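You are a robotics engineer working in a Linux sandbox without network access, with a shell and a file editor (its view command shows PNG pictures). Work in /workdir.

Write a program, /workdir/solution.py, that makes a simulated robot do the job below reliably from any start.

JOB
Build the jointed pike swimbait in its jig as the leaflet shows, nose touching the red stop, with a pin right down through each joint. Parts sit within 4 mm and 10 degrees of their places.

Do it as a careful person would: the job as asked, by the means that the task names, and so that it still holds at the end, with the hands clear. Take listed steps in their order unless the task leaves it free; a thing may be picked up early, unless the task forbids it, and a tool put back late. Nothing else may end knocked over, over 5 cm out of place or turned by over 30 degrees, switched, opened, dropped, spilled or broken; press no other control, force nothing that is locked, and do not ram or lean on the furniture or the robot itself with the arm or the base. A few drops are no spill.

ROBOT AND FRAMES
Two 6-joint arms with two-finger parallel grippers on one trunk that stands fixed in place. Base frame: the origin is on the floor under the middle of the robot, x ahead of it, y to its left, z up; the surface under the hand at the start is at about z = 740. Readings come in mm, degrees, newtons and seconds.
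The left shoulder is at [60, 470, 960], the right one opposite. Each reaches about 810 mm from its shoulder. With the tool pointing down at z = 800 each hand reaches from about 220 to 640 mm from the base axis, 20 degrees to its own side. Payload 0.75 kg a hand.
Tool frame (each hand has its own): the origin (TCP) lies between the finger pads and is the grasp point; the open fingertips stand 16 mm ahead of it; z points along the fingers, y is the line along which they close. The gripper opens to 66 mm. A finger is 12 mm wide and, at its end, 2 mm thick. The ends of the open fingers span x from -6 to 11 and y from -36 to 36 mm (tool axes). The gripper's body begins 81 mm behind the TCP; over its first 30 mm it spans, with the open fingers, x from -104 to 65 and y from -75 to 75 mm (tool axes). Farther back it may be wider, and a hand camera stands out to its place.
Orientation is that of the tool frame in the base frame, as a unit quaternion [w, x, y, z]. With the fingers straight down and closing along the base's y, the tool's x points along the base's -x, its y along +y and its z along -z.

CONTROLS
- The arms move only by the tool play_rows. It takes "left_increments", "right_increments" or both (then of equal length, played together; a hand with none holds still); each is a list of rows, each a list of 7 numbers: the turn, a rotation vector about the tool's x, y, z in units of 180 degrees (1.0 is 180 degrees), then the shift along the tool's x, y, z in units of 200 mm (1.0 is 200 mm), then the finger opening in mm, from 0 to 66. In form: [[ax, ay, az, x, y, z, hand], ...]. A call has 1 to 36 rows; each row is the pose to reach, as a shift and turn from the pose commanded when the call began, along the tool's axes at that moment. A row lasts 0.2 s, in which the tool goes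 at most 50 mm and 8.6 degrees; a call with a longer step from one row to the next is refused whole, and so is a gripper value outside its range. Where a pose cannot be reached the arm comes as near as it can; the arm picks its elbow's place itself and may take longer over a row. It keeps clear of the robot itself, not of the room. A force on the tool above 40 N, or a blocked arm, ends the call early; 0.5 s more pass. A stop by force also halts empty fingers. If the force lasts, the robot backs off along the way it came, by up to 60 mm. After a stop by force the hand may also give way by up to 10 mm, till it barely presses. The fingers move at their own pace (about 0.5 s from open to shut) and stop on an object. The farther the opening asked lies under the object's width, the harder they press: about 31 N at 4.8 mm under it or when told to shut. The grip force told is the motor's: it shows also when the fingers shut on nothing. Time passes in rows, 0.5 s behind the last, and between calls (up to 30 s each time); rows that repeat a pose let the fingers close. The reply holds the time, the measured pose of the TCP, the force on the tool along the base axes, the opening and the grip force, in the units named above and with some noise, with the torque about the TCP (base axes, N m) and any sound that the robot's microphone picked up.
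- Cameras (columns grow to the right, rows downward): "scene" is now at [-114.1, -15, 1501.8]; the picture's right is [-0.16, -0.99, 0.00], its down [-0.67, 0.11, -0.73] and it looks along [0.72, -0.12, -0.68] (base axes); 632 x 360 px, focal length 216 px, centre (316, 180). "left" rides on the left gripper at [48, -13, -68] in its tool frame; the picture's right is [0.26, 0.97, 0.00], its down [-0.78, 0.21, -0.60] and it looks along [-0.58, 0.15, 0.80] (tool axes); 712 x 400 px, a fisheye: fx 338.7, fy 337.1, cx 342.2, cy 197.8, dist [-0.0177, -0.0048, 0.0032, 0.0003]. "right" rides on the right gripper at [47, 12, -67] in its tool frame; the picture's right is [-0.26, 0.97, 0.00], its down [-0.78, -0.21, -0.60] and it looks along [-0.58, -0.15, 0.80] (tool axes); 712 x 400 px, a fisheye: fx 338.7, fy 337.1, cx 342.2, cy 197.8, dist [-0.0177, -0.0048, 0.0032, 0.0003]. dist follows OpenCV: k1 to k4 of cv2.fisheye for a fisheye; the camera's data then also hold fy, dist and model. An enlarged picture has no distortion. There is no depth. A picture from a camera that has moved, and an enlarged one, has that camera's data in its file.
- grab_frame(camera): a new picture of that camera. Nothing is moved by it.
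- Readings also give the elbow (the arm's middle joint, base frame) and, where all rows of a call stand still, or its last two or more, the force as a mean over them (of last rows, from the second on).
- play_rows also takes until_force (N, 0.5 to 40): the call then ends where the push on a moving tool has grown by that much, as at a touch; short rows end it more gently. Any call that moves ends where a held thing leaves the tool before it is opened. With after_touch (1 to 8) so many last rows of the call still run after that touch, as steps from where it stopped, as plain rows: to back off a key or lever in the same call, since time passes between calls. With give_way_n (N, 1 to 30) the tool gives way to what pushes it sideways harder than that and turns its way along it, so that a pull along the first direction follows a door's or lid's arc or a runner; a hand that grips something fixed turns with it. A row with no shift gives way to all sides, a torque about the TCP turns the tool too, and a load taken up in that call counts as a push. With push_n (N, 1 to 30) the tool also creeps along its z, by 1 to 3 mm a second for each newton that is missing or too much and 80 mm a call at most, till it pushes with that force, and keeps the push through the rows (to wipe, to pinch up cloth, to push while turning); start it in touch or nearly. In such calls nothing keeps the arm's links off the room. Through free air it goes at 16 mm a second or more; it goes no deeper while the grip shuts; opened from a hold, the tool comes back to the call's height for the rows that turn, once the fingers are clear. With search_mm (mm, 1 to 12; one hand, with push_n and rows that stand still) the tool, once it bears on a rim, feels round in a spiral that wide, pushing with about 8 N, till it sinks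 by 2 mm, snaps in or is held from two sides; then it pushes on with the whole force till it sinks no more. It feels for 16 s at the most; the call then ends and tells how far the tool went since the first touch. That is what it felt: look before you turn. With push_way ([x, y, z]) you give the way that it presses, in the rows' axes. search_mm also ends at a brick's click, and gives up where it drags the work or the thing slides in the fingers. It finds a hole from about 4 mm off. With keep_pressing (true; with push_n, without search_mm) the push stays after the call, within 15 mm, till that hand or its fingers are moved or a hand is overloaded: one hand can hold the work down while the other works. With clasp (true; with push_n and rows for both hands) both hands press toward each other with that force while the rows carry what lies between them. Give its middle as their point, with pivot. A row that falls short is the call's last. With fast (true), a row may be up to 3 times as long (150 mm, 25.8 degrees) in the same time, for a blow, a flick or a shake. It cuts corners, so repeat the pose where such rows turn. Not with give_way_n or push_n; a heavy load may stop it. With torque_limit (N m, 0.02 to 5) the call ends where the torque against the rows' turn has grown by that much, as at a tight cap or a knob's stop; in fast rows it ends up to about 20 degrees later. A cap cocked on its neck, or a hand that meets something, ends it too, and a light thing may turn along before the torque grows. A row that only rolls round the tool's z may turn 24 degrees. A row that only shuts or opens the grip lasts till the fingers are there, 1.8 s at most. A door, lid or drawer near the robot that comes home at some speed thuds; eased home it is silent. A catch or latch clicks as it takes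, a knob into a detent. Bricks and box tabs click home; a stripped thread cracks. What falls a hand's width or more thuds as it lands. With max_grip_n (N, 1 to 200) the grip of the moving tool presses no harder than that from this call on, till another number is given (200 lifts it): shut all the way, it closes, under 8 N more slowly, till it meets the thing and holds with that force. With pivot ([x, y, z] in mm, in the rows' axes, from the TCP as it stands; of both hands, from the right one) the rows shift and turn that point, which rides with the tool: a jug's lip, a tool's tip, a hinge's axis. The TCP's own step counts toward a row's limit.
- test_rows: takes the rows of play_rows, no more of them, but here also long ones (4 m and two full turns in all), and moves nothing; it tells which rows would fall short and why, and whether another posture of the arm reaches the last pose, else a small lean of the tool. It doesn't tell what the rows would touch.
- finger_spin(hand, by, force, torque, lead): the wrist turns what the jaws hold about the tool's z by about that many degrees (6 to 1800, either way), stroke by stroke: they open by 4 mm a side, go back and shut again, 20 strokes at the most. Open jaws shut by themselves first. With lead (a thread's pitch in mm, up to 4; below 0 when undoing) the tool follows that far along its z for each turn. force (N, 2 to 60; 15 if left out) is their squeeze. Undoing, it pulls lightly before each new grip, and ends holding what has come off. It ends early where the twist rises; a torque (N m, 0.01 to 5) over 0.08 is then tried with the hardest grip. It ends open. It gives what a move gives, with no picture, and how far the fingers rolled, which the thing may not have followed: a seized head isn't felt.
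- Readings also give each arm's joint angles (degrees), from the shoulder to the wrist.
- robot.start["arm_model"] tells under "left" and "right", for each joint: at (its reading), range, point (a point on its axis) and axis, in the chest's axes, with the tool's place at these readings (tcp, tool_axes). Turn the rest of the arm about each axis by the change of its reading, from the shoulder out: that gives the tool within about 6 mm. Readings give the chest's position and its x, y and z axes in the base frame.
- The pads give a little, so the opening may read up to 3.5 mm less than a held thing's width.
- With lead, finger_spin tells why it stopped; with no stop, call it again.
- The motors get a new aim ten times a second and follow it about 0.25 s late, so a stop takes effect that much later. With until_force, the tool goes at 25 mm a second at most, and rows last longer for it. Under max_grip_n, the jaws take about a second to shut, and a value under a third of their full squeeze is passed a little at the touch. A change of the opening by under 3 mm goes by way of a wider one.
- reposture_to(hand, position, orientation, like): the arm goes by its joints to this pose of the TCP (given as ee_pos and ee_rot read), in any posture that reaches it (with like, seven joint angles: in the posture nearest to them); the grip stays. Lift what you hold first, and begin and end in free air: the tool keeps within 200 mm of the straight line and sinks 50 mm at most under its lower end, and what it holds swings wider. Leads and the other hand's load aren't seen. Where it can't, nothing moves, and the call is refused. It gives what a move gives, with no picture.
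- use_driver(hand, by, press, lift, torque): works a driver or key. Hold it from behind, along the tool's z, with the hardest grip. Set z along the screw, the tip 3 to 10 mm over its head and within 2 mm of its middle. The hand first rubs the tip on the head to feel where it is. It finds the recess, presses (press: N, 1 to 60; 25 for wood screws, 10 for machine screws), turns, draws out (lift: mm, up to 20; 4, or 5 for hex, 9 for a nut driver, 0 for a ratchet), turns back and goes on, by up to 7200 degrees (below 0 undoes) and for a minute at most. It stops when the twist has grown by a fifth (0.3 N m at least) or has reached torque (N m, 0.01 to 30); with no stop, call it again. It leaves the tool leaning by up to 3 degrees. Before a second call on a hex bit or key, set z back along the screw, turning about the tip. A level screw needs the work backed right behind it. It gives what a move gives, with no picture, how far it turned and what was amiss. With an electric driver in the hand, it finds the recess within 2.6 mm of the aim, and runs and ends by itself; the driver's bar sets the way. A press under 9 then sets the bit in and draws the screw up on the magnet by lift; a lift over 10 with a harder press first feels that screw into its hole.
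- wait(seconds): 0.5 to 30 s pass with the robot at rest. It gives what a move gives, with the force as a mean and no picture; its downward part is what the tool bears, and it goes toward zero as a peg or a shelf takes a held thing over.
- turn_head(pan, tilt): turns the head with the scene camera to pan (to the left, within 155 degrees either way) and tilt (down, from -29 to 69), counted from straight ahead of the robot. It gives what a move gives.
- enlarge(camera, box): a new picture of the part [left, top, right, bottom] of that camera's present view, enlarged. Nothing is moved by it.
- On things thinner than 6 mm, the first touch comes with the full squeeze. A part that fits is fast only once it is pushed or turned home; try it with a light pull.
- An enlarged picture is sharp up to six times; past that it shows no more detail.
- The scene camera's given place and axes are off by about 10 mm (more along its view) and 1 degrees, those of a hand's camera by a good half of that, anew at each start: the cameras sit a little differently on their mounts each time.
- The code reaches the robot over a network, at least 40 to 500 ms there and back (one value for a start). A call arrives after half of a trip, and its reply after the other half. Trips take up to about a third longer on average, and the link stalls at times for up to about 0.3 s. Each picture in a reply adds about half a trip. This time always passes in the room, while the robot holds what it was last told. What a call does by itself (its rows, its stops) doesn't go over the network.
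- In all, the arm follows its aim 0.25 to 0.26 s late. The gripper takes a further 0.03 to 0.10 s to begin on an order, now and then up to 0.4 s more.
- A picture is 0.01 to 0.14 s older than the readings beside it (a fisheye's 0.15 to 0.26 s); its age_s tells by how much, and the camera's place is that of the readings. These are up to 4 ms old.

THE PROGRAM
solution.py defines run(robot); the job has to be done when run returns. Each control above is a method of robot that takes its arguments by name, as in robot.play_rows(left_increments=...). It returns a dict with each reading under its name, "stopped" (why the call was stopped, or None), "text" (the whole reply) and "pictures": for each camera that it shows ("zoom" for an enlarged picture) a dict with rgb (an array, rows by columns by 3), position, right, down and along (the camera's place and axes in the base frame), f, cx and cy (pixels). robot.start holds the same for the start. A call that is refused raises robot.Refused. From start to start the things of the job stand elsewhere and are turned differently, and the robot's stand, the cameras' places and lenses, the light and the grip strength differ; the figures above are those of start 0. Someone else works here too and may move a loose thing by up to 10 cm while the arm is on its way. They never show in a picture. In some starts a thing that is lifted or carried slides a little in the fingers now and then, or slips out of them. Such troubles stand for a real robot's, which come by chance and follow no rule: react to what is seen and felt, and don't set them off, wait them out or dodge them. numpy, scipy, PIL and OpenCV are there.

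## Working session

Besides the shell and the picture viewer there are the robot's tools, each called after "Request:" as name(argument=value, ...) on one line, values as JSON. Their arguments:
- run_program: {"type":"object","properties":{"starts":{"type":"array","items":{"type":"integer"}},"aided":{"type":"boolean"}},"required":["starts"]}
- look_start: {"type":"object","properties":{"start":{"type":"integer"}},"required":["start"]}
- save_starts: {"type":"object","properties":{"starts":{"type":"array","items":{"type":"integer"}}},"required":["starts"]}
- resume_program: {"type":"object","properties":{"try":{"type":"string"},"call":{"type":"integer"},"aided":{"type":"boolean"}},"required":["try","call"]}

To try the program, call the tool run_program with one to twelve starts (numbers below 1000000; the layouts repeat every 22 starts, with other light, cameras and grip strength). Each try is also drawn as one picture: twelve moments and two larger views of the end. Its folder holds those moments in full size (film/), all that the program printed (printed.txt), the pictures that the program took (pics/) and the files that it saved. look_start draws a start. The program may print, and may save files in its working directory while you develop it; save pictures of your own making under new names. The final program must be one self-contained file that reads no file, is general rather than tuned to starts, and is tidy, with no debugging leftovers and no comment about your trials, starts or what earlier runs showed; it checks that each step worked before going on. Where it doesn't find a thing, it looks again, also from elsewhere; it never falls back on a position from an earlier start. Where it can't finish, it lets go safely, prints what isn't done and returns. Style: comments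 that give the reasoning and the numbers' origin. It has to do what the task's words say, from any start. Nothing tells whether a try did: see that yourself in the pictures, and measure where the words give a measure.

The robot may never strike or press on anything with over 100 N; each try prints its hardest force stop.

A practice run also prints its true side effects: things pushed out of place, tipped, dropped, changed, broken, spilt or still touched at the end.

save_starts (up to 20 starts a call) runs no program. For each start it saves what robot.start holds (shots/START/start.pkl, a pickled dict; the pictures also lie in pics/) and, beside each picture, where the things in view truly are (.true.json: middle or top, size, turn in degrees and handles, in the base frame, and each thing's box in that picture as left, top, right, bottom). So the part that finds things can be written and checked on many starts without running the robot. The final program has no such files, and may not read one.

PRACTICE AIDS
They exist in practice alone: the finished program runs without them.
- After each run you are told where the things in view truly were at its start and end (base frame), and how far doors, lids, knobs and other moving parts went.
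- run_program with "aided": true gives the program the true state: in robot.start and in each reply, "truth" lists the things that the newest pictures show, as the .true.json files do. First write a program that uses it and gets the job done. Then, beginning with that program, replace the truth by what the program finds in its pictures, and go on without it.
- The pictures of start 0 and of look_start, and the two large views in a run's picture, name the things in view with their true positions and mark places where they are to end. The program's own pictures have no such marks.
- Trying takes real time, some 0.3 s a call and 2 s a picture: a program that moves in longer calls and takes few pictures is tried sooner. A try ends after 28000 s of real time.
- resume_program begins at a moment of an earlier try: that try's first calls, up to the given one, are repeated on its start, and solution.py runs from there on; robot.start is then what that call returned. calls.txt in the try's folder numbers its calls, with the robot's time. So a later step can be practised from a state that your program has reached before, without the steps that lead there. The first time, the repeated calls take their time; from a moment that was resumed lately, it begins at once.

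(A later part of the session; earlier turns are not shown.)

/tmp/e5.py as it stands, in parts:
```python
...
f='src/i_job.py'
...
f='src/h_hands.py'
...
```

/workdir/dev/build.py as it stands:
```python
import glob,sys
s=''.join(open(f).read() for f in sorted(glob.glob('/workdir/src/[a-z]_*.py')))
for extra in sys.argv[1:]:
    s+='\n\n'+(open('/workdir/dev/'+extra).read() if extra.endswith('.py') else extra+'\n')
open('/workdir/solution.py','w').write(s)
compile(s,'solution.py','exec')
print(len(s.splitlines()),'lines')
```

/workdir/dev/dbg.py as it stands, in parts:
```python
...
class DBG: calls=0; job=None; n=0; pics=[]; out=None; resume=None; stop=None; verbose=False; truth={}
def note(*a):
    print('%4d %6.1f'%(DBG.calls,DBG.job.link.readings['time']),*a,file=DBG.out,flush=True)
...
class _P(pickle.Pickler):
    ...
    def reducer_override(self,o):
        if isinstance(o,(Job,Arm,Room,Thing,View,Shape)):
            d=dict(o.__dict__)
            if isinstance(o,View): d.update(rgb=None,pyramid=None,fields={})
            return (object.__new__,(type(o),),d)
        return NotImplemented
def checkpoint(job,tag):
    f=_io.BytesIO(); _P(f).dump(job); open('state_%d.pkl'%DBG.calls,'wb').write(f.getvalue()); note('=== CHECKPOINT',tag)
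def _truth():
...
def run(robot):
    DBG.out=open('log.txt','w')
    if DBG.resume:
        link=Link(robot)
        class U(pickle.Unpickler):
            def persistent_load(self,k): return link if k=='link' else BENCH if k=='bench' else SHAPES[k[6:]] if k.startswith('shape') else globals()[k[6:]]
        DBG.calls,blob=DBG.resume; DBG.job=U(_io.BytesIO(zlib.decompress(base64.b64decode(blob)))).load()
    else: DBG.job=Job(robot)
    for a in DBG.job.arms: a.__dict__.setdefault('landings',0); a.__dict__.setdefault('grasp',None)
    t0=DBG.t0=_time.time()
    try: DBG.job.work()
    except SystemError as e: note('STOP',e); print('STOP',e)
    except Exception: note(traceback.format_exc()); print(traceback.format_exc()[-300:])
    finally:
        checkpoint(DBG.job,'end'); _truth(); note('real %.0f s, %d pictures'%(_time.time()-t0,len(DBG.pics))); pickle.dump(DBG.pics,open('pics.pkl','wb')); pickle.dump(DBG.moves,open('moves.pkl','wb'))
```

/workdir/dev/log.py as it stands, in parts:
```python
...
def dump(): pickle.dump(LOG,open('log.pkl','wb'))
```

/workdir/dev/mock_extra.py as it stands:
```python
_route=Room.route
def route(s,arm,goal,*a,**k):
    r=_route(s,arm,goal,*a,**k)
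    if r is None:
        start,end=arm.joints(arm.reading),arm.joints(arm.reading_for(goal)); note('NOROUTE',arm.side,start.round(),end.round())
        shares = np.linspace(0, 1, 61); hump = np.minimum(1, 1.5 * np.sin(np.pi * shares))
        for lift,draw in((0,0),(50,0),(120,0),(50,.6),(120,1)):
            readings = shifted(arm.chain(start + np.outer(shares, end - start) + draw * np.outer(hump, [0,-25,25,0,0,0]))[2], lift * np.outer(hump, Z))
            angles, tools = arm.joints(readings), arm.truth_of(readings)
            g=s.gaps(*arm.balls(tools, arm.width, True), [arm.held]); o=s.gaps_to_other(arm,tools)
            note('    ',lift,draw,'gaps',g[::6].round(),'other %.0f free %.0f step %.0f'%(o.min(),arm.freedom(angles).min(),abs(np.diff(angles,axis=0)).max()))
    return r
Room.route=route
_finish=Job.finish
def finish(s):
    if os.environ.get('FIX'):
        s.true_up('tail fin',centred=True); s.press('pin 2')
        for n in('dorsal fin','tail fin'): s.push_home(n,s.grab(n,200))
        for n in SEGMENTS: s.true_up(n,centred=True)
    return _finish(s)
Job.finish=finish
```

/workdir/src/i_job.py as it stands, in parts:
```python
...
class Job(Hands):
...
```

```bash
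cd /workdir && python3 - <<'E'
s=open('dev/dbg.py').read()
s=s.replace("""            if isinstance(o,View): d.update(rgb=None,pyramid=None,fields={})
""","""            if isinstance(o,View): d.update(rgb=None,pyramid=None,fields={})
            d.pop('troubles',None)
""")
s=s.replace("""    f=_io.BytesIO(); _P(f).dump(job); open('state_%d.pkl'%DBG.calls,'wb').write(f.getvalue()); note('=== CHECKPOINT',tag)""",
"""    try: f=_io.BytesIO(); _P(f).dump(job); open('state_%d.pkl'%DBG.calls,'wb').write(f.getvalue())
    except Exception as e: tag+=' (not saved: %s)'%e
    note('=== CHECKPOINT',tag)""")
s=s.replace("""    else: DBG.job=Job(robot)
""","""    else: DBG.job=Job(robot)
    DBG.job.troubles=(Trouble,robot.Refused)
""")
open('dev/dbg.py','w').write(s)
E
python3 dev/build.py dbg.py && python3 dev/mock.py 0 && python3 dev/build.py dbg.py "DBG.stop='chest'"; nproc; free -g
```

```text
2273 lines
The swimbait is built.
start 0 built 9 calls 336 sim 474 cpu 12
2276 lines
2
               total        used        free      shared  buff/cache   available
Mem:               3           0           3           0           0           3
Swap:              0           0           0
```

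Request:
run_program(starts=[66], aided=true)

```text
start 66: the program ran to its end; ended at 87 s after 49 calls; force stops 0; side effects: none; picture: runs/030_start66/film.png
truly, at the start (base frame, mm): pike head middle [379.0, 300.0, 761.0], turned -109.0 degrees; pike chest segment middle [466.0, 223.0, 773.0], turned -5.0 degrees; pike belly segment middle [389.0, 1.0, 762.0], turned -178.0 degrees; pike tail segment middle [585.0, 369.0, 772.0], turned 75.0 degrees; tail fin middle [600.0, 73.0, 774.0], turned -90.0 degrees; dorsal fin middle [600.0, -22.0, 779.0], turned -90.0 degrees; swimbait jig middle [485.0, 48.0, 771.0], turned -90.0 degrees; swimbait board middle [530.0, 50.0, 756.0], turned -90.0 degrees
truly, at the end (base frame, mm): pike head middle [483.0, 139.0, 790.0], turned -89.0 degrees; pike chest segment middle [466.0, 223.0, 773.0], turned -5.0 degrees; pike belly segment middle [389.0, 1.0, 762.0], turned -178.0 degrees; pike tail segment middle [585.0, 369.0, 772.0], turned 75.0 degrees; tail fin middle [600.0, 73.0, 774.0], turned -90.0 degrees; swimbait jig middle [485.0, 48.0, 771.0], turned -90.0 degrees; swimbait board middle [530.0, 50.0, 756.0], turned -90.0 degrees; swimbait leaflet middle [762.0, 103.0, 873.0], turned -90.0 degrees; yellow lead middle [521.0, -500.0, 742.0]; black lead middle [521.0, -415.0, 742.0]; yellow lead middle [520.0, 515.0, 742.0]; yellow plug middle [648.0, 495.0, 747.0], turned -90.0 degrees; yellow plug middle [648.0, -520.0, 747.0], turned -90.0 degrees; yellow plug middle [648.0, -480.0, 747.0], turned -90.0 degrees; black plug middle [646.0, -435.0, 747.0], turned -90.0 degrees; black plug middle [646.0, -395.0, 747.0], turned -90.0 degrees
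STOP stop
```

```bash
cd /workdir && python3 dev/build.py dbg.py
```

```text
2273 lines
```

Request:
run_program(starts=[66,67,68,69,72,73,79,80], aided=true)

```text
start 66: the program ran to its end; ended at 784 s after 468 calls; force stops 0; side effects: none; picture: runs/031_start66/film.png
truly, at the start (base frame, mm): pike head middle [379.0, 300.0, 761.0], turned -109.0 degrees; pike chest segment middle [466.0, 223.0, 773.0], turned -5.0 degrees; pike belly segment middle [389.0, 1.0, 762.0], turned -178.0 degrees; pike tail segment middle [585.0, 369.0, 772.0], turned 75.0 degrees; tail fin middle [600.0, 73.0, 774.0], turned -90.0 degrees; dorsal fin middle [600.0, -22.0, 779.0], turned -90.0 degrees; swimbait jig middle [485.0, 48.0, 771.0], turned -90.0 degrees; swimbait board middle [530.0, 50.0, 756.0], turned -90.0 degrees
truly, at the end (base frame, mm): pike head middle [483.0, 139.0, 790.0], turned -90.0 degrees; pike chest segment middle [483.0, 83.0, 791.0], turned -90.0 degrees; pike belly segment middle [483.0, 36.0, 791.0], turned -89.0 degrees; pike tail segment middle [485.0, -9.0, 790.0], turned -88.0 degrees; hinge pin middle [483.0, 109.0, 794.0], turned -9.0 degrees; hinge pin middle [483.0, 58.0, 794.0], turned -12.0 degrees; hinge pin middle [483.0, 14.0, 794.0], turned -91.0 degrees; tail fin middle [485.0, -57.0, 793.0], turned -92.0 degrees; dorsal fin middle [485.0, -11.0, 815.0], turned -88.0 degrees; yellow lead middle [520.0, 515.0, 742.0]; black lead middle [520.0, 600.0, 742.0]; yellow lead middle [521.0, -500.0, 742.0]; black lead middle [521.0, -415.0, 742.0]; yellow plug middle [648.0, 495.0, 747.0], turned -90.0 degrees; yellow plug middle [648.0, -520.0, 747.0], turned -90.0 degrees; yellow plug middle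 [648.0, -480.0, 747.0], turned -90.0 degrees
The swimbait is built.

start 67: the program ran to its end; ended at 77 s after 39 calls; force stops 0; side effects: none; picture: runs/031_start67/film.png
truly, at the start (base frame, mm): pike head middle [455.0, 333.0, 772.0], turned -76.0 degrees; pike chest segment middle [608.0, 330.0, 773.0], turned -9.0 degrees; pike belly segment middle [442.0, -223.0, 773.0], turned 150.0 degrees; pike tail segment middle [519.0, 341.0, 772.0], turned -115.0 degrees; tail fin middle [600.0, 73.0, 774.0], turned -90.0 degrees; dorsal fin middle [600.0, -22.0, 779.0], turned -90.0 degrees; swimbait jig middle [485.0, 48.0, 771.0], turned -90.0 degrees; swimbait board middle [530.0, 50.0, 756.0], turned -90.0 degrees
truly, at the end (base frame, mm): pike head middle [486.0, 150.0, 801.0], turned -90.0 degrees; pike chest segment middle [608.0, 330.0, 773.0], turned -9.0 degrees; pike belly segment middle [442.0, -223.0, 773.0], turned 150.0 degrees; pike tail segment middle [519.0, 341.0, 772.0], turned -115.0 degrees; hinge pin middle [559.0, -139.0, 772.0], turned -90.0 degrees; hinge pin middle [559.0, -174.0, 772.0], turned -90.0 degrees; hinge pin middle [559.0, -209.0, 772.0], turned -90.0 degrees; tail fin middle [600.0, 73.0, 774.0], turned -90.0 degrees; dorsal fin middle [600.0, -22.0, 779.0], turned -90.0 degrees; yellow lead middle [521.0, -500.0, 742.0]; yellow lead middle [520.0, 515.0, 742.0]; black lead middle [520.0, 600.0, 742.0]; black lead middle [521.0, -415.0, 742.0]; yellow plug middle [648.0, -520.0, 747.0], turned -90.0 degrees; yellow plug middle [648.0, -480.0, 747.0], turned -90.0 degrees; yellow plug middle [648.0, 535.0, 747.0], turned -90.0 degrees
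head: the left arm was stopped (stopped in row 8 (left hand): the held thing left the tool; the commanded pose is now the measured one)
head: no hand can bring the head to its place
head: no hand can bring the head to its place
head: no hand can bring the head to its place
head: no hand can bring the head to its place
head: no hand can bring the head to its place
head: no hand can bring the head to its place
head: no hand can bring the head to its place
Not done: the head is not in; the chest is not in; the pin 1 is not in; the belly is not in; the pin 2 is not in; the tail is not in; the pin 3 is not in; the tail fin is not in; the dorsal fin is not in.

start 68: the program ran to its end; ended at 939 s after 566 calls; force stops 0; side effects: none; picture: runs/031_start68/film.png
truly, at the start (base frame, mm): pike head middle [588.0, 174.0, 772.0], turned 177.0 degrees; pike chest segment middle [607.0, 276.0, 773.0], turned -134.0 degrees; pike belly segment middle [382.0, 155.0, 765.0], turned -25.0 degrees; pike tail segment middle [526.0, 433.0, 751.0], turned 34.0 degrees; tail fin middle [600.0, 72.0, 774.0], turned -90.0 degrees; dorsal fin middle [600.0, -22.0, 779.0], turned -90.0 degrees; yellow lead middle [520.0, -500.0, 742.0]; swimbait jig middle [485.0, 47.0, 771.0], turned -90.0 degrees; swimbait board middle [530.0, 50.0, 756.0], turned -90.0 degrees; black lead middle [521.0, -415.0, 742.0]
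truly, at the end (base frame, mm): pike head middle [483.0, 139.0, 790.0], turned -90.0 degrees; pike chest segment middle [484.0, 83.0, 791.0], turned -89.0 degrees; pike belly segment middle [485.0, 35.0, 791.0], turned -86.0 degrees; pike tail segment middle [487.0, -10.0, 790.0], turned -92.0 degrees; hinge pin middle [483.0, 109.0, 794.0], turned -10.0 degrees; hinge pin middle [484.0, 58.0, 794.0], turned -9.0 degrees; hinge pin middle [487.0, 13.0, 794.0], turned -82.0 degrees; tail fin middle [483.0, -57.0, 793.0], turned -96.0 degrees; dorsal fin middle [487.0, -12.0, 815.0], turned -92.0 degrees; yellow lead middle [520.0, -500.0, 742.0]; yellow lead middle [520.0, 515.0, 742.0]; black lead middle [521.0, 600.0, 742.0]; black lead middle [521.0, -415.0, 742.0]; yellow plug middle [648.0, -520.0, 747.0], turned -90.0 degrees; yellow plug middle [648.0, 535.0, 747.0], turned -90.0 degrees; yellow plug middle [648.0, -480.0, 747.0], turned -90.0 degrees
chest: the left arm was stopped (stopped in row 7 (left hand): the held thing left the tool; the commanded pose is now the measured one)
The swimbait is built.

start 69: the program ran to its end; ended at 769 s after 431 calls; force stops 0; side effects: none; picture: runs/031_start69/film.png
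truly, at the start (base frame, mm): pike head middle [402.0, 339.0, 771.0], turned 150.0 degrees; pike chest segment middle [484.0, 357.0, 773.0], turned 95.0 degrees; pike belly segment middle [440.0, -220.0, 773.0], turned 14.0 degrees; pike tail segment middle [447.0, 267.0, 772.0], turned -50.0 degrees; tail fin middle [600.0, 72.0, 774.0], turned -90.0 degrees; dorsal fin middle [600.0, -22.0, 779.0], turned -90.0 degrees; swimbait jig middle [485.0, 47.0, 771.0], turned -90.0 degrees; swimbait board middle [530.0, 50.0, 756.0], turned -90.0 degrees; black lead middle [521.0, -415.0, 742.0]
truly, at the end (base frame, mm): pike head middle [484.0, 139.0, 790.0], turned -90.0 degrees; pike chest segment middle [484.0, 83.0, 791.0], turned -90.0 degrees; pike belly segment middle [485.0, 36.0, 791.0], turned -90.0 degrees; pike tail segment middle [486.0, -9.0, 790.0], turned -89.0 degrees; hinge pin middle [484.0, 108.0, 794.0], turned -13.0 degrees; hinge pin middle [485.0, 59.0, 794.0], turned -10.0 degrees; hinge pin middle [485.0, 14.0, 794.0], turned -34.0 degrees; tail fin middle [485.0, -56.0, 793.0], turned -93.0 degrees; dorsal fin middle [486.0, -11.0, 815.0], turned -89.0 degrees; yellow lead middle [520.0, -500.0, 742.0]; yellow lead middle [520.0, 515.0, 742.0]; black lead middle [521.0, 600.0, 742.0]; black lead middle [521.0, -415.0, 742.0]; yellow plug middle [648.0, -520.0, 747.0], turned -90.0 degrees; yellow plug middle [648.0, -480.0, 747.0], turned -90.0 degrees; black plug middle [646.0, 580.0, 747.0], turned -90.0 degrees
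The swimbait is built.

start 72: the program ran to its end; ended at 802 s after 491 calls; force stops 0; side effects: none; picture: runs/031_start72/film.png
truly, at the start (base frame, mm): pike head middle [369.0, 293.0, 752.0], turned 55.0 degrees; pike chest segment middle [555.0, 302.0, 773.0], turned -5.0 degrees; pike belly segment middle [550.0, -277.0, 773.0], turned -82.0 degrees; pike tail segment middle [395.0, 129.0, 761.0], turned 99.0 degrees; hinge pin middle [559.0, -139.0, 772.0], turned -90.0 degrees; hinge pin middle [559.0, -174.0, 772.0], turned -90.0 degrees; hinge pin middle [559.0, -209.0, 772.0], turned -90.0 degrees; tail fin middle [600.0, 73.0, 774.0], turned -90.0 degrees; dorsal fin middle [600.0, -22.0, 779.0], turned -90.0 degrees; swimbait jig middle [485.0, 48.0, 771.0], turned -90.0 degrees; black lead middle [521.0, -415.0, 742.0]; swimbait board middle [530.0, 50.0, 756.0], turned -90.0 degrees; black plug middle [646.0, -395.0, 747.0], turned -90.0 degrees; yellow lead middle [521.0, -500.0, 742.0]; black plug middle [646.0, -435.0, 747.0], turned -90.0 degrees
truly, at the end (base frame, mm): pike head middle [482.0, 139.0, 790.0], turned -90.0 degrees; pike chest segment middle [482.0, 83.0, 791.0], turned -90.0 degrees; pike belly segment middle [483.0, 36.0, 791.0], turned -92.0 degrees; pike tail segment middle [484.0, -9.0, 790.0], turned -88.0 degrees; hinge pin middle [482.0, 109.0, 794.0], turned -24.0 degrees; hinge pin middle [483.0, 59.0, 794.0], turned -11.0 degrees; hinge pin middle [482.0, 14.0, 794.0], turned -18.0 degrees; tail fin middle [484.0, -56.0, 793.0], turned -91.0 degrees; dorsal fin middle [484.0, -11.0, 815.0], turned -88.0 degrees; yellow lead middle [520.0, 515.0, 742.0]; yellow lead middle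 [521.0, -500.0, 742.0]; black lead middle [520.0, 600.0, 742.0]; black lead middle [521.0, -415.0, 742.0]; yellow plug middle [648.0, -520.0, 747.0], turned -90.0 degrees; yellow plug middle [648.0, 535.0, 747.0], turned -90.0 degrees; black plug middle [645.0, 580.0, 747.0], turned -90.0 degrees
The swimbait is built.

start 73: the program ran to its end; ended at 852 s after 532 calls; force stops 0; side effects: none; picture: runs/031_start73/film.png
truly, at the start (base frame, mm): pike head middle [446.0, 310.0, 772.0], turned 139.0 degrees; pike chest segment middle [624.0, 370.0, 773.0], turned -8.0 degrees; pike belly segment middle [629.0, -263.0, 773.0], turned -1.0 degrees; pike tail segment middle [382.0, 202.0, 763.0], turned 11.0 degrees; tail fin middle [600.0, 72.0, 774.0], turned -90.0 degrees; dorsal fin middle [600.0, -22.0, 779.0], turned -90.0 degrees; swimbait jig middle [485.0, 47.0, 771.0], turned -90.0 degrees; swimbait board middle [530.0, 50.0, 756.0], turned -90.0 degrees
truly, at the end (base frame, mm): pike head middle [483.0, 139.0, 790.0], turned -89.0 degrees; pike chest segment middle [483.0, 83.0, 791.0], turned -89.0 degrees; pike belly segment middle [483.0, 36.0, 791.0], turned -90.0 degrees; pike tail segment middle [485.0, -9.0, 790.0], turned -89.0 degrees; hinge pin middle [483.0, 108.0, 794.0], turned -10.0 degrees; hinge pin middle [483.0, 58.0, 794.0], turned -11.0 degrees; hinge pin middle [484.0, 13.0, 794.0], turned -11.0 degrees; tail fin middle [485.0, -56.0, 793.0], turned -91.0 degrees; dorsal fin middle [485.0, -11.0, 815.0], turned -90.0 degrees; yellow lead middle [520.0, -500.0, 742.0]; yellow lead middle [520.0, 515.0, 742.0]; black lead middle [521.0, 600.0, 742.0]; black lead middle [521.0, -415.0, 742.0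]; yellow plug middle [648.0, -520.0, 747.0], turned -90.0 degrees; yellow plug middle [648.0, -480.0, 747.0], turned -90.0 degrees; yellow plug middle [648.0, 495.0, 747.0], turned -90.0 degrees
The swimbait is built.

start 79: the program ran to its end; ended at 603 s after 425 calls; force stops 0; side effects: none; picture: runs/031_start79/film.png
truly, at the start (base frame, mm): pike head middle [388.0, 190.0, 761.0], turned -95.0 degrees; pike chest segment middle [593.0, 187.0, 773.0], turned -168.0 degrees; pike belly segment middle [377.0, -9.0, 762.0], turned 105.0 degrees; pike tail segment middle [526.0, 363.0, 772.0], turned 47.0 degrees; tail fin middle [600.0, 73.0, 774.0], turned -90.0 degrees; dorsal fin middle [600.0, -22.0, 779.0], turned -90.0 degrees; swimbait jig middle [485.0, 48.0, 771.0], turned -90.0 degrees; swimbait board middle [530.0, 50.0, 756.0], turned -90.0 degrees
truly, at the end (base frame, mm): pike head middle [483.0, 139.0, 790.0], turned -90.0 degrees; pike chest segment middle [484.0, 84.0, 791.0], turned -90.0 degrees; pike belly segment middle [485.0, 36.0, 791.0], turned -90.0 degrees; pike tail segment middle [486.0, -9.0, 790.0], turned -91.0 degrees; hinge pin middle [483.0, 109.0, 794.0], turned -11.0 degrees; hinge pin middle [484.0, 59.0, 794.0], turned -11.0 degrees; hinge pin middle [486.0, 14.0, 794.0], turned -13.0 degrees; tail fin middle [484.0, -56.0, 793.0], turned -93.0 degrees; dorsal fin middle [486.0, -12.0, 815.0], turned -92.0 degrees; yellow lead middle [521.0, -500.0, 742.0]; yellow lead middle [520.0, 515.0, 742.0]; black lead middle [520.0, 600.0, 742.0]; black lead middle [521.0, -415.0, 742.0]; yellow plug middle [648.0, -520.0, 747.0], turned -90.0 degrees; yellow plug middle [648.0, -480.0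, 747.0], turned -90.0 degrees; yellow plug middle [648.0, 535.0, 747.0], turned -90.0 degrees
belly: the right arm does not reach
The swimbait is built.

start 80: the program ran to its end; ended at 874 s after 511 calls; force stops 0; side effects: none; picture: runs/031_start80/film.png
truly, at the start (base frame, mm): pike head middle [563.0, 397.0, 772.0], turned 90.0 degrees; pike chest segment middle [609.0, 249.0, 773.0], turned 28.0 degrees; pike belly segment middle [462.0, -167.0, 773.0], turned -158.0 degrees; pike tail segment middle [382.0, 182.0, 761.0], turned 31.0 degrees; hinge pin middle [559.0, -89.0, 772.0], turned -90.0 degrees; hinge pin middle [559.0, -124.0, 772.0], turned -90.0 degrees; hinge pin middle [559.0, -159.0, 772.0], turned -90.0 degrees; tail fin middle [600.0, 122.0, 774.0], turned -90.0 degrees; dorsal fin middle [600.0, 28.0, 779.0], turned -90.0 degrees; swimbait jig middle [485.0, 97.0, 771.0], turned -90.0 degrees; swimbait board middle [530.0, 100.0, 756.0], turned -90.0 degrees; black lead middle [521.0, -365.0, 742.0]; yellow lead middle [520.0, -450.0, 742.0]
truly, at the end (base frame, mm): pike head middle [485.0, 189.0, 790.0], turned -90.0 degrees; pike chest segment middle [485.0, 133.0, 791.0], turned -90.0 degrees; pike belly segment middle [486.0, 86.0, 791.0], turned -90.0 degrees; pike tail segment middle [486.0, 41.0, 790.0], turned -90.0 degrees; hinge pin middle [485.0, 159.0, 794.0], turned -124.0 degrees; hinge pin middle [485.0, 109.0, 794.0], turned -11.0 degrees; hinge pin middle [486.0, 64.0, 794.0], turned -101.0 degrees; tail fin middle [485.0, -6.0, 795.0], turned -92.0 degrees; dorsal fin middle [486.0, 39.0, 815.0], turned -90.0 degrees; yellow lead middle [520.0, 565.0, 742.0]; black lead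 middle [521.0, 650.0, 742.0]; yellow lead middle [520.0, -450.0, 742.0]; black lead middle [521.0, -365.0, 742.0]; yellow plug middle [648.0, 545.0, 747.0], turned -90.0 degrees; yellow plug middle [648.0, 585.0, 747.0], turned -90.0 degrees; black plug middle [646.0, 630.0, 747.0], turned -90.0 degrees
The swimbait is built.
```

```bash
cd /workdir; cat dev/sm.sh dev/lg.sh; W=220 dev/lg.sh 031_start67 0 100 | tail -40; ls runs/031_start67/ runs/031_start67/film
```

```text
#!/bin/bash
# dev/sm.sh RUN [pattern] : summary
grep "CHECKPOINT\|TROUBLE\|PRESS\|TRUE_UP\|NOT TAKEN\|real .* pictures${2:+\\|$2}" /workdir/runs/$1/log.txt | sed 's/=== CHECKPOINT/==/; s/real [0-9]* cpu.*//; s/  */ /g; s/\[ /[/g' | awk '{$2=""; print}' | cut -c1-${W:-110} | tr '\n' '|'; echo
#!/bin/bash
# dev/lg.sh RUN from to [extra grep -v pattern]
awk -v a=$2 -v b=$3 '($1+0>=a && $1+0<=b) || $1+0==0' /workdir/runs/$1/log.txt | grep -v "align pic\|^    \+[a-z~^]\|^  File\|${4:-zzzz}" | cut -c1-${W:-175}
  23   52.5 travel l [-146.4  -26.7   70.9] r[-20.4 168.9  -0.1] miss [ 2.5 -1.3 -0.3] q [-16.  22. 104. -14.  50.  66.] F[ 2.8 -0.7 -0.5] w66.1 g0
  24   52.5 track head pics [11] 0.65 [-192.2  -38.4  -18.8] r[-0.6  1.1 12.9] moved [-0.4 -0.9 -2.2  1.1 -0.5 -0.7]
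  25   54.2    glide l miss [ 0.2 -1.3 -1.4] F[1.4 0.1 1.6] w42.0 g0 
  25   54.2 settle l None 1 miss [ 0.2 -1.3 -1.4] F[1.4 0.1 1.6] w42.0 g0
  26   54.2 track head pics [12] 0.68 [-191.7  -39.1  -17.8] r[-0.4  2.2 13.6] moved [-0.4 -0.8  0.3  1.1 -0.2  0.6]
  27   55.7    glide l miss [ 0.9 -0.2  0.1] F[ 0.1 -0.1  1.2] w42.0 g0 
  27   55.7 settle l None 1 miss [ 0.9 -0.2  0.1] F[ 0.1 -0.1  1.2] w42.0 g0
  29   57.9 sink l True 2 miss [ 1.2 -0.2  0.1] F[ 1.1 -0.1  2.8] w42.0 g0
  30   59.1 fingers l F[-1.3  0.4  3.3] w25.1 g33
  31   61.1    glide l miss [-0.7  0.   2. ] F[-1.4  0.6 -3.8] w25.1 g33  held [-192.2  -39.9   44.3] r[-0.2  2.5 13. ]
  32   63.6 REPLY play_rows stopped in row 8 (left hand): the held thing left the tool; the commanded pose is now the measured one ["left joints allow a turn about the tool's z of: [120.0, -230.0]", 'stopped in row 8 (le
  32   63.6 TROUBLE the left arm was stopped (stopped in row 8 (left hand): the held thing left the tool; the commanded pose is now the measured one)
  32   63.6 TROUBLE the head has slipped out of the left hand
  34   65.5 fingers l F[-0.7  2.2 -0.7] w16.3 g0
  35   67.3    glide l miss [-1.6 -0.6  0.4] F[-1.8  0.2 -2.6] w16.3 g0 
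  35   67.3 === CHECKPOINT head real 83 cpu 10
  35   67.3 TRUTH head [27.  1. 32.] y0 t18;
  39   71.2 survey head [62.  28.1 -0.5] r[  27.4 -116.8 -115.6]; chest [-159.6   93.7  -17.2] r[ 1.2  1.7 81.2]; belly [414.2 -17.8 -18.6] r[  -0.9    1.1 -120.1]; tail [-189.4   46.1  -17.5] r[ -0.4  -0.3 -25.5];
  39   71.2 TROUBLE no hand can bring the head to its place
  39   71.2 === CHECKPOINT head real 100 cpu 19
  39   71.2 TRUTH head [27.  1. 32.] y0 t18;
  39   71.2 TROUBLE no hand can bring the head to its place
  39   71.2 === CHECKPOINT head real 102 cpu 21
  39   71.2 TRUTH head [27.  1. 32.] y0 t18;
  39   71.2 TROUBLE no hand can bring the head to its place
  39   71.2 === CHECKPOINT head real 105 cpu 24
  39   71.2 TRUTH head [27.  1. 32.] y0 t18;
  39   71.2 TROUBLE no hand can bring the head to its place
  39   71.2 === CHECKPOINT head real 108 cpu 26
  39   71.2 TRUTH head [27.  1. 32.] y0 t18;
  39   71.2 TROUBLE no hand can bring the head to its place
  39   71.2 === CHECKPOINT head real 110 cpu 29
  39   71.2 TRUTH head [27.  1. 32.] y0 t18;
  39   71.2 TROUBLE no hand can bring the head to its place
  39   71.2 === CHECKPOINT head real 113 cpu 32
  39   71.2 TRUTH head [27.  1. 32.] y0 t18;
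  39   71.2 TROUBLE no hand can bring the head to its place
  39   71.2 === CHECKPOINT end
  39   71.2 TRUTH head [27.  1. 32.] y0 t18;
  39   71.2 real 116 s, 16 pictures
runs/031_start67/:
calls.txt
film
film.png
log.txt
moves.pkl
pics
pics.pkl
printed.txt
solution.py
state_22.pkl
state_35.pkl
state_39.pkl

runs/031_start67/film:
00_0s.png
01_7s.png
02_14s.png
03_20s.png
04_25s.png
05_33s.png
06_46s.png
07_52s.png
08_58s.png
09_64s.png
10_77s.png
11_77s.png
```

View /workdir/runs/031_start67/film.png

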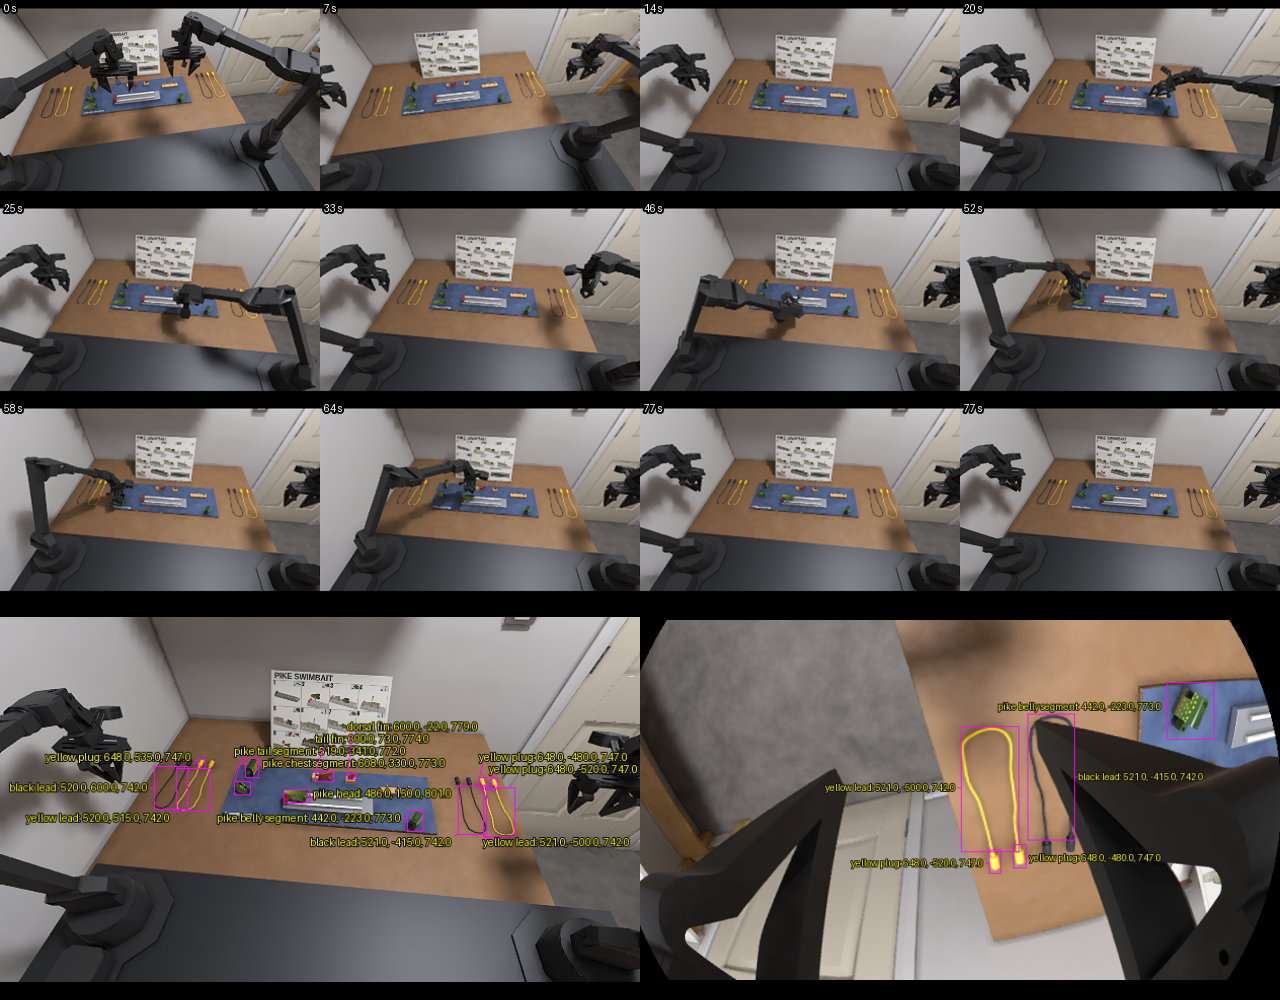

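```bash
cd /workdir && cat src/f_find.py src/d_vision.py
```

```text
# ---------------------------------------------------------------------------------------------
# Finding the bench and the loose parts.
# ---------------------------------------------------------------------------------------------

# How a segment can lie: upright, on either flank, or standing on its rear end.
RESTS = {'upright': np.eye(3), 'left flank': turn(X, -90), 'right flank': turn(X, 90), 'end': turn(Y, 90)}


def colour_masks(view):
    """The blue of the mat and the green of the segments. In the view's two colour channels the mat
    reads about (0.15, -0.33), the table (-0.26, 0.44) and a segment (0.24, 0.5)."""
    _, greenness, yellowness = cv2.GaussianBlur(view.level(0), (0, 0), 1.0).transpose(2, 0, 1)
    return (yellowness < -0.15) & (greenness > -0.05), (greenness > 0.03) & (yellowness > 0.18)


def patches(mask, least):
    """The pixels of each connected patch that has at least so many, the largest first."""
    count, labels, stats, _ = cv2.connectedComponentsWithStats(np.uint8(mask))
    order = sorted(range(1, count), key=lambda label: -stats[label, cv2.CC_STAT_AREA])
    return [np.argwhere(labels == label)[:, ::-1] for label in order if stats[label, cv2.CC_STAT_AREA] >= least]


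def find_bench(view):
    """The bench in a scene picture, or None. The view is moved a little to stand right against it."""
    mats = patches(colour_masks(view)[0], 0.01 * view.size.prod())
    if not mats:
        return None
    flat = view.on_level(cv2.convexHull(np.int32(mats[0]))[:, 0], BOARD_Z)
    corners = cv2.boxPoints(cv2.minAreaRect(np.float32(flat[:, :2])))
    side = max(corners[1] - corners[0], corners[2] - corners[1], key=norm)
    given, tries = view.pose, []
    for way in (side, -side):
        axes = turn(Z, np.degrees(np.arctan2(way[1], way[0])))
        middle = axes @ [(BOARD[0] + BOARD[1]) / 2, (BOARD[2] + BOARD[3]) / 2, 0]
        bench = Thing(BENCH, pose(np.r_[corners.mean(0), CHANNEL_Z] - middle, axes), slack([30, 30, 0.1], [0.01, 0.01, 3]))
        view.pose = given
        fit([view], [bench], {**beliefs(bench), view: (given, slack(15, 1.2))}, 20)
        tries.append((view.match(bench, within=1.2)[0], bench, view.pose))
    score, bench, view.pose = max(tries, key=lambda found: found[0])
    return bench if score > 0.55 else None


def inside_board(bench, points):
    """How many mm inside the board's edge a point lies, as seen from above."""
    x, y, _ = np.moveaxis(carry(inverse(bench.pose), points), -1, 0)
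    return np.min([x - BOARD[0], BOARD[1] - x, y - BOARD[2], BOARD[3] - y], 0)


def resting(bench, shape, axes, spot):
    """The pose of a shape with its middle over a spot, let down on the board or the table."""
    points = (shape.surface - shape.centre) @ np.swapaxes(axes, -1, -2)
    ground = np.where(inside_board(bench, points + spot) > 0, BOARD_Z, TABLE_Z)
    height = (ground - points[..., 2]).max(-1)
    return pose(spot * [1, 1, 0] + height[..., None] * Z - axes @ shape.centre, axes)


def laid(view, bench, shape, axes, pixel):
    """A thing that shows at a pixel. Across the board's edge it tips outward as long as it sinks."""
    spot = view.on_level(pixel, BOARD_Z + 15)
    for _ in range(2):
        inward = unit(inside_board(bench, spot + np.eye(3)) - inside_board(bench, spot))
        on_edge = abs(inside_board(bench, spot)) < shape.radius
        poses = resting(bench, shape, turn(np.cross(inward, Z), np.arange(0, 24 if on_edge else 1, 3)) @ axes, spot)
        heights = carry(poses, shape.centre)[:, 2]
        lowest = np.argmax(np.diff(heights, append=np.inf) > 0)
        spot = view.on_level(pixel, heights[lowest])
    doubt = slack([10, 10, 2], [8, 8, 15]) if on_edge else slack([10, 10, 0.7], [4, 4, 15])
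    return Thing(shape, pose(spot - axes_of(poses[lowest]) @ shape.centre, axes_of(poses[lowest])), doubt)


def recognise(view, bench, pixel, colour, shape, obstacles):
    """Tries a shape in every way that it can lie at a pixel. Gives the best score and its thing.
    colour marks the pixels that have the shape's colour."""
    around = np.zeros(colour.shape, np.uint8)
    cv2.circle(around, np.int32(pixel), int(36 / view.pixel_mm(view.on_level(pixel, BOARD_Z + 15))), 1, -1)
    wanted = colour & (around > 0)

    def filling(thing):
        """The share of the colour near by that the thing covers; less if little of it is coloured."""
        cover = view.cover(thing)
        return (cover & wanted).sum() / (wanted.sum() + 1) * min(1, 0.4 + (cover & colour).sum() / (cover.sum() + 1))

    tries, fits = [], []
    for rest, yaw in itertools.product(RESTS.values(), range(0, 360, 15)):
        thing = laid(view, bench, shape, turn(Z, yaw) @ rest, pixel)
        motion, score = slide(view, [thing], 16)
        thing.pose = motion @ thing.pose
        tries.append((score * filling(thing), turn(Z, yaw) @ rest, view.pixels(thing.centre)))
    for _, axes, at in sorted(tries, key=lambda found: -found[0])[:8]:
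        thing = laid(view, bench, shape, axes, at)
        fit([view], [thing], beliefs(thing), 5, obstacles)
        fits.append((view.match(thing, obstacles)[0] * np.sqrt(filling(thing)), thing))
    return max(fits, key=lambda found: found[0])


# ---------------------------------------------------------------------------------------------
# Vision: things and cameras are moved till the shapes' outlines lie on the pictures' edges.
# ---------------------------------------------------------------------------------------------


def slack(place, angle, axes=np.eye(3), lever=np.zeros(3)):
    """The covariance of a pose that may be off by so many mm and degrees (one number or three each).
    lever leads from the point about which it turns to its pivot."""
    both = block_diag(axes, axes)
    both[:3, 3:] = np.cross(axes.T, lever).T
    return both @ np.diag(np.r_[np.ones(3) * place, np.radians(np.ones(3) * angle)] ** 2) @ both.T


class Thing:
    def __init__(self, shape, frame, doubt=slack(0.1, 0.1)):
        self.shape, self.pose, self.doubt = shape, frame, doubt
        self.pivot = shape.centre

    @property
    def centre(self):
        return carry(self.pose, self.pivot)

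    def hides(self, points, eye):
        back = inverse(self.pose)
        return self.shape.hides(carry(back, points), carry(back, eye))

    def distance(self, points):
        return self.shape.distance(carry(inverse(self.pose), points))


class View:
    """A picture with its lens. The pose's axes are the picture's right, down and along."""

    def __init__(self, picture):
        self.rgb = np.asarray(picture['rgb'], np.uint8)
        self.size = np.array(self.rgb.shape[1::-1])
        self.focal = np.array([picture['f'], picture.get('fy') or picture['f']], float)
        self.middle = np.array([picture['cx'], picture['cy']], float) - 0.5
        self.bend = picture['dist'] if picture.get('model') == 'fisheye' else None
        axes = np.array([picture['right'], picture['down'], picture['along']], float).T
        self.pose = pose(picture['position'], Rotation.from_matrix(axes).as_matrix())
        self.pivot, self.doubt = np.zeros(3), slack(10, 1)
        self.riders = []  # (shape, pose in the camera's frame) of what is fixed to the camera
        # In logarithms a shadow changes the brightness alone, and a colour cast shifts all alike.
        red, green, blue = np.log(self.rgb.astype(np.float32) + 10).transpose(2, 0, 1)
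        self.pyramid = [np.dstack([0.25 * (red + green + blue), green - red, (red + green) / 2 - blue])]
        self.fields = {}

    @property
    def centre(self):
        return place_of(self.pose)

    def pixels(self, points):
        local = (points - self.centre) @ axes_of(self.pose)
        if self.bend is None:
            return self.focal * local[..., :2] / np.maximum(local[..., 2:], 1e-3) + self.middle
        off_axis = norm(local[..., :2])[..., None] + 1e-9
        angle = np.arctan2(off_axis, local[..., 2:])
        angle = angle * (1 + sum(k * angle ** (2 * i + 2) for i, k in enumerate(self.bend)))
        return self.focal * angle * local[..., :2] / off_axis + self.middle

    def rays(self, pixels):
        flat = (np.asarray(pixels, float) - self.middle) / self.focal
        if self.bend is None:
            local = unit(np.concatenate([flat, np.ones_like(flat[..., :1])], -1))
        else:
            angle = bent = norm(flat)[..., None]
            for _ in range(5):
                angle = bent / (1 + sum(k * angle ** (2 * i + 2) for i, k in enumerate(self.bend)))
            local = np.concatenate([unit(flat) * np.sin(angle), np.cos(angle)], -1)
        return local @ axes_of(self.pose).T

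    def on_level(self, pixels, height):
        rays = self.rays(pixels)
        return self.centre + rays * (height - self.centre[2]) / np.minimum(rays[..., 2:], -1e-3)

    def shows(self, points, border=3):
        pixels = self.pixels(points)
        return np.all((pixels > border) & (pixels < self.size - 1 - border), -1)

    def pixel_mm(self, point):
        return norm(point - self.centre) / self.focal[0]

    def box_round(self, point, width):
        """The part of this picture that shows a field so many mm wide round a point."""
        half = min(width / 2 / self.pixel_mm(point), self.size[1] / 2 - 1)
        middle = np.clip(self.pixels(point), half, self.size - half)
        return [int(n) for n in (*(middle - half), *(middle + half))]

    def level(self, index):
        while len(self.pyramid) <= index:
            self.pyramid.append(cv2.pyrDown(self.pyramid[-1]))
        return self.pyramid[index]

    def field(self, index):
        """The edges as two channels, cos and sin of twice their angle, so that either sign counts."""
        if index not in self.fields:
            dx, dy = (cv2.Sobel(self.level(index), cv2.CV_32F, *order, scale=0.25) for order in ((1, 0), (0, 1)))
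            xx, yy, xy = (dx * dx).sum(2), (dy * dy).sum(2), (dx * dy).sum(2)
            sharp = np.dstack([xx - yy, 2 * xy]) / (xx + yy + 0.15 ** 2)[..., None]
            self.fields[index] = cv2.GaussianBlur(sharp, (0, 0), 0.8)
        return self.fields[index]

    def unhidden(self, points, others):
        seen = self.shows(points)
        for other in [*others, *(Thing(shape, self.pose @ at) for shape, at in self.riders)]:
            if seen.any():
                seen[seen] = ~other.hides(points[seen], self.centre)
        return seen

    def outline(self, thing, others=()):
        """The thing's outline as far as this picture shows it: points and the ways across them."""
        points, across = thing.shape.outline(carry(inverse(thing.pose), self.centre))
        points, across = carry(thing.pose, points), across @ axes_of(thing.pose).T
        seen = self.unhidden(points, [other for other in dict.fromkeys(others) if other is not thing])
        return points[seen], across[seen]

    def cover(self, thing):
        """The pixels that the thing's solids cover."""
        mask = np.zeros(self.size[::-1], np.uint8)
        pixels = np.clip(self.pixels(carry(thing.pose, thing.shape.corners)), -1e4, 1e4)
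        return cv2.fillConvexPoly(mask, cv2.convexHull(np.int32(pixels.round())), 1) > 0

    def edges_near(self, points, across, index, count=8):
        """Looks across an outline in a picture halved index times. Gives the mm in a pixel at each
        point, and for each pixel up to count away where an edge peaks and how sure it is (0 to 1)."""
        middle = self.pixels(points)
        way = self.pixels(points + 0.1 * across) - middle
        pixel_mm = 0.1 * 2 ** index / norm(way)
        steps = np.arange(-count - 2, count + 3)
        line = middle[:, None] / 2 ** index + steps[:, None] * unit(way)[:, None]
        beside = unit(way)[:, None, ::-1] * [1, -1]
        colours = sum(cv2.remap(self.level(index), np.float32(line + k * beside), None, cv2.INTER_LINEAR,
                                borderMode=cv2.BORDER_REPLICATE) for k in (-1, 0, 1)) / 3
        change = norm(colours[:, 2:] - colours[:, :-2])
        before, here, after = change[:, :-2], change[:, 1:-1], change[:, 2:]
        peak = (here >= before) & (here > after)
        offsets = steps[2:-2] + peak * 0.5 * (after - before) / (2 * here - before - after + 1e-9)
        # A step of 0.1 in the logarithm is a faint edge; grain stays well below that.
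        return pixel_mm, offsets, peak * here ** 2 / (here ** 2 + 0.1 ** 2)

    def support(self, thing, others, shifts):
        """For each of many shifts of a thing, how much of its outline lies along edges; and its length."""
        points, across = self.outline(thing, others)
        if len(points) < 5:
            return np.zeros(len(shifts)), 0
        index = max(0, int(round(np.log2(0.5 / self.pixel_mm(points.mean(0))))))
        u, v = unit(self.pixels(points + 0.1 * across) - self.pixels(points)).T
        edges = cv2.remap(self.field(index), np.float32(self.pixels(points + shifts[:, None]) / 2 ** index), None, cv2.INTER_LINEAR)
        return edges[..., 0] @ (u * u - v * v) + edges[..., 1] @ (2 * u * v), len(points)

    def match(self, thing, others=(), within=0.35):
        """The share of the thing's visible outline that has an edge within so many mm, and its length."""
        points, across = self.outline(thing, others)
        if len(points) < 5:
            return 0.0, 0.0
        index = max(0, int(np.log2(within / self.pixel_mm(points.mean(0)) / 1.5)))
        pixel_mm, offsets, sure = self.edges_near(points, across, index, 5)
        width = np.maximum(within / pixel_mm, 0.8)[:, None]
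        return (sure * np.exp(-0.5 * (offsets / width) ** 2)).max(1).mean(), len(points) * thing.shape.spacing


def match(views, things, others=()):
    """The share of the things' outlines that lies on edges, over all views."""
    shares, lengths = np.transpose([view.match(thing, others) for view in views for thing in things])
    return shares @ lengths / (lengths.sum() + 5)


def beliefs(*items):
    return {item: (item.pose, item.doubt) for item in items}


def fit(views, things, free, reach, obstacles=()):
    """Moves some things and views so that the things' outlines lie on the edges of all views. free
    holds for each of them the pose and covariance believed so far; reach is the first error in mm."""
    slots = {item: slice(6 * i, 6 * i + 6) for i, item in enumerate(free)}
    stiffness = block_diag(*(np.linalg.inv(doubt) for _, doubt in free.values()))
    finest = min(view.pixel_mm(things[0].centre) for view in views)
    rounds = max(0, int(np.ceil(np.log2(reach / 4 / finest))))
    for halvings in [rounds, *range(rounds, -1, -1), 0]:
        parts = []
        for view, thing in itertools.product(views, things):
            points, across = view.outline(thing, [*things, *obstacles])
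            if len(points) < 5:
                continue
            index = max(0, int(round(np.log2(finest * 2 ** halvings / view.pixel_mm(points.mean(0))))))
            pixel_mm, offsets, sure = view.edges_near(points, across, index)
            rows = np.zeros((len(points), len(stiffness)))
            for item, sign in ((thing, 1), (view, -1)):
                if item in slots:
                    rows[:, slots[item]] = sign * np.c_[across, np.cross(points - item.centre, across)]
            # An edge is good to about a pixel and the shapes to 0.2 mm, and such errors run alike
            # along some 6 mm of outline.
            weights = min(1, thing.shape.spacing / 6) / (1 + (0.2 / pixel_mm) ** 2)
            parts.append((rows / pixel_mm[:, None], offsets, sure, weights))
        if not parts:
            return
        rows, offsets, sure, weights = map(np.concatenate, zip(*parts))
        moved = np.concatenate([twist_between(guess, item.pose, item.pivot) for item, (guess, _) in free.items()])
        step = np.zeros(len(moved))
        # Each point is drawn to the edges near it; the range narrows as the outline settles.
        for width in np.geomspace(3.5, 1.2, 10):
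            pull = sure * np.exp(-0.5 * ((offsets - (rows @ step)[:, None]) / width) ** 2)
            total = pull.sum(1)
            aim = (pull * offsets).sum(1) / (total + 1e-9)
            weighted = rows.T * (weights * total / (total + 0.3))
            doubt = np.linalg.inv(weighted @ rows + stiffness)
            step = doubt @ (weighted @ aim - stiffness @ moved)
        for item, slot in slots.items():
            item.pose, item.doubt = twisted(item.pose, step[slot], item.centre), doubt[slot, slot]


def search_plane(views, thing, others, pivot, axes):
    """The thing's likeliest poses, best first, if it may have swung by up to 60 degrees about the
    y axis through a pivot and shifted by up to 8 mm along x and z."""
    x, z = grid(*[np.linspace(-8, 8, 21)] * 2)
    shifts, found = np.c_[x, 0 * x, z] @ axes.T, []
    for swing in range(-60, 61, 3):
        trial = Thing(thing.shape, turned_about(thing.pose, turn(axes[:, 1], swing), pivot))
        supports, counts = zip(*(view.support(trial, [other for other in others if other is not thing], shifts) for view in views))
        scores = sum(supports) / (sum(counts) + 20) * (1 - (norm(shifts) / 30) ** 2 - (swing / 180) ** 2)
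        found.append((scores.max(), shifted(trial.pose, shifts[scores.argmax()])))
    return [frame for _, frame in sorted(found, key=lambda best: -best[0])]


def slide(view, things, reach, obstacles=(), rolls=(0,), scales=(1,)):
    """Slides, rolls and scales the things' outline over the picture, up to reach mm. Gives the
    motion in the room, as a pose, that takes them to the best place, and its score."""
    points, across = map(np.vstack, zip(*(view.outline(t, [*things, *obstacles]) for t in things)))
    if len(points) < 5:
        return np.eye(4), 0.0
    centre = points.mean(0)
    grain = max(0.4, min(norm(points - centre).mean() / 30, reach / 8))
    index = max(0, int(round(np.log2(grain / view.pixel_mm(centre)))))
    margin = int(reach / view.pixel_mm(centre) / 2 ** index) + 1
    field, sight = view.field(index), unit(centre - view.centre)
    # Of two places that match alike, as along a rail, the nearer one wins.
    favour = 1 - 0.15 * np.add.outer(*[np.linspace(-1, 1, 2 * margin + 1) ** 2] * 2)
    best = (-np.inf, None, None)
    for roll, scale in itertools.product(rolls, scales):
        motion = shifted(turned_about(np.eye(4), turn(sight, roll), centre), (centre - view.centre) * (1 / scale - 1))
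        pixels = view.pixels(carry(motion, points))
        u, v = unit(view.pixels(carry(motion, points + 0.1 * across)) - pixels).T
        cells = np.round(pixels / 2 ** index).astype(int)
        low, high = cells.min(0), cells.max(0) + 1
        stamp = np.zeros((*(high - low)[::-1], 2), np.float32)
        np.add.at(stamp, tuple((cells - low).T[::-1]), np.c_[u * u - v * v, 2 * u * v])
        window = cv2.warpAffine(field, np.c_[np.eye(2), margin - low], tuple(int(n) for n in high - low + 2 * margin))
        _, score, _, at = cv2.minMaxLoc(cv2.matchTemplate(window, stamp, cv2.TM_CCORR) * favour)
        if score > best[0]:
            best = (score, motion, (np.array(at) - margin) * 2 ** index)
    score, motion, offset = best
    swing = spin(np.cross(sight, view.rays(view.pixels(centre) + offset)))
    return turned_about(motion, swing, view.centre), score / len(points)
```

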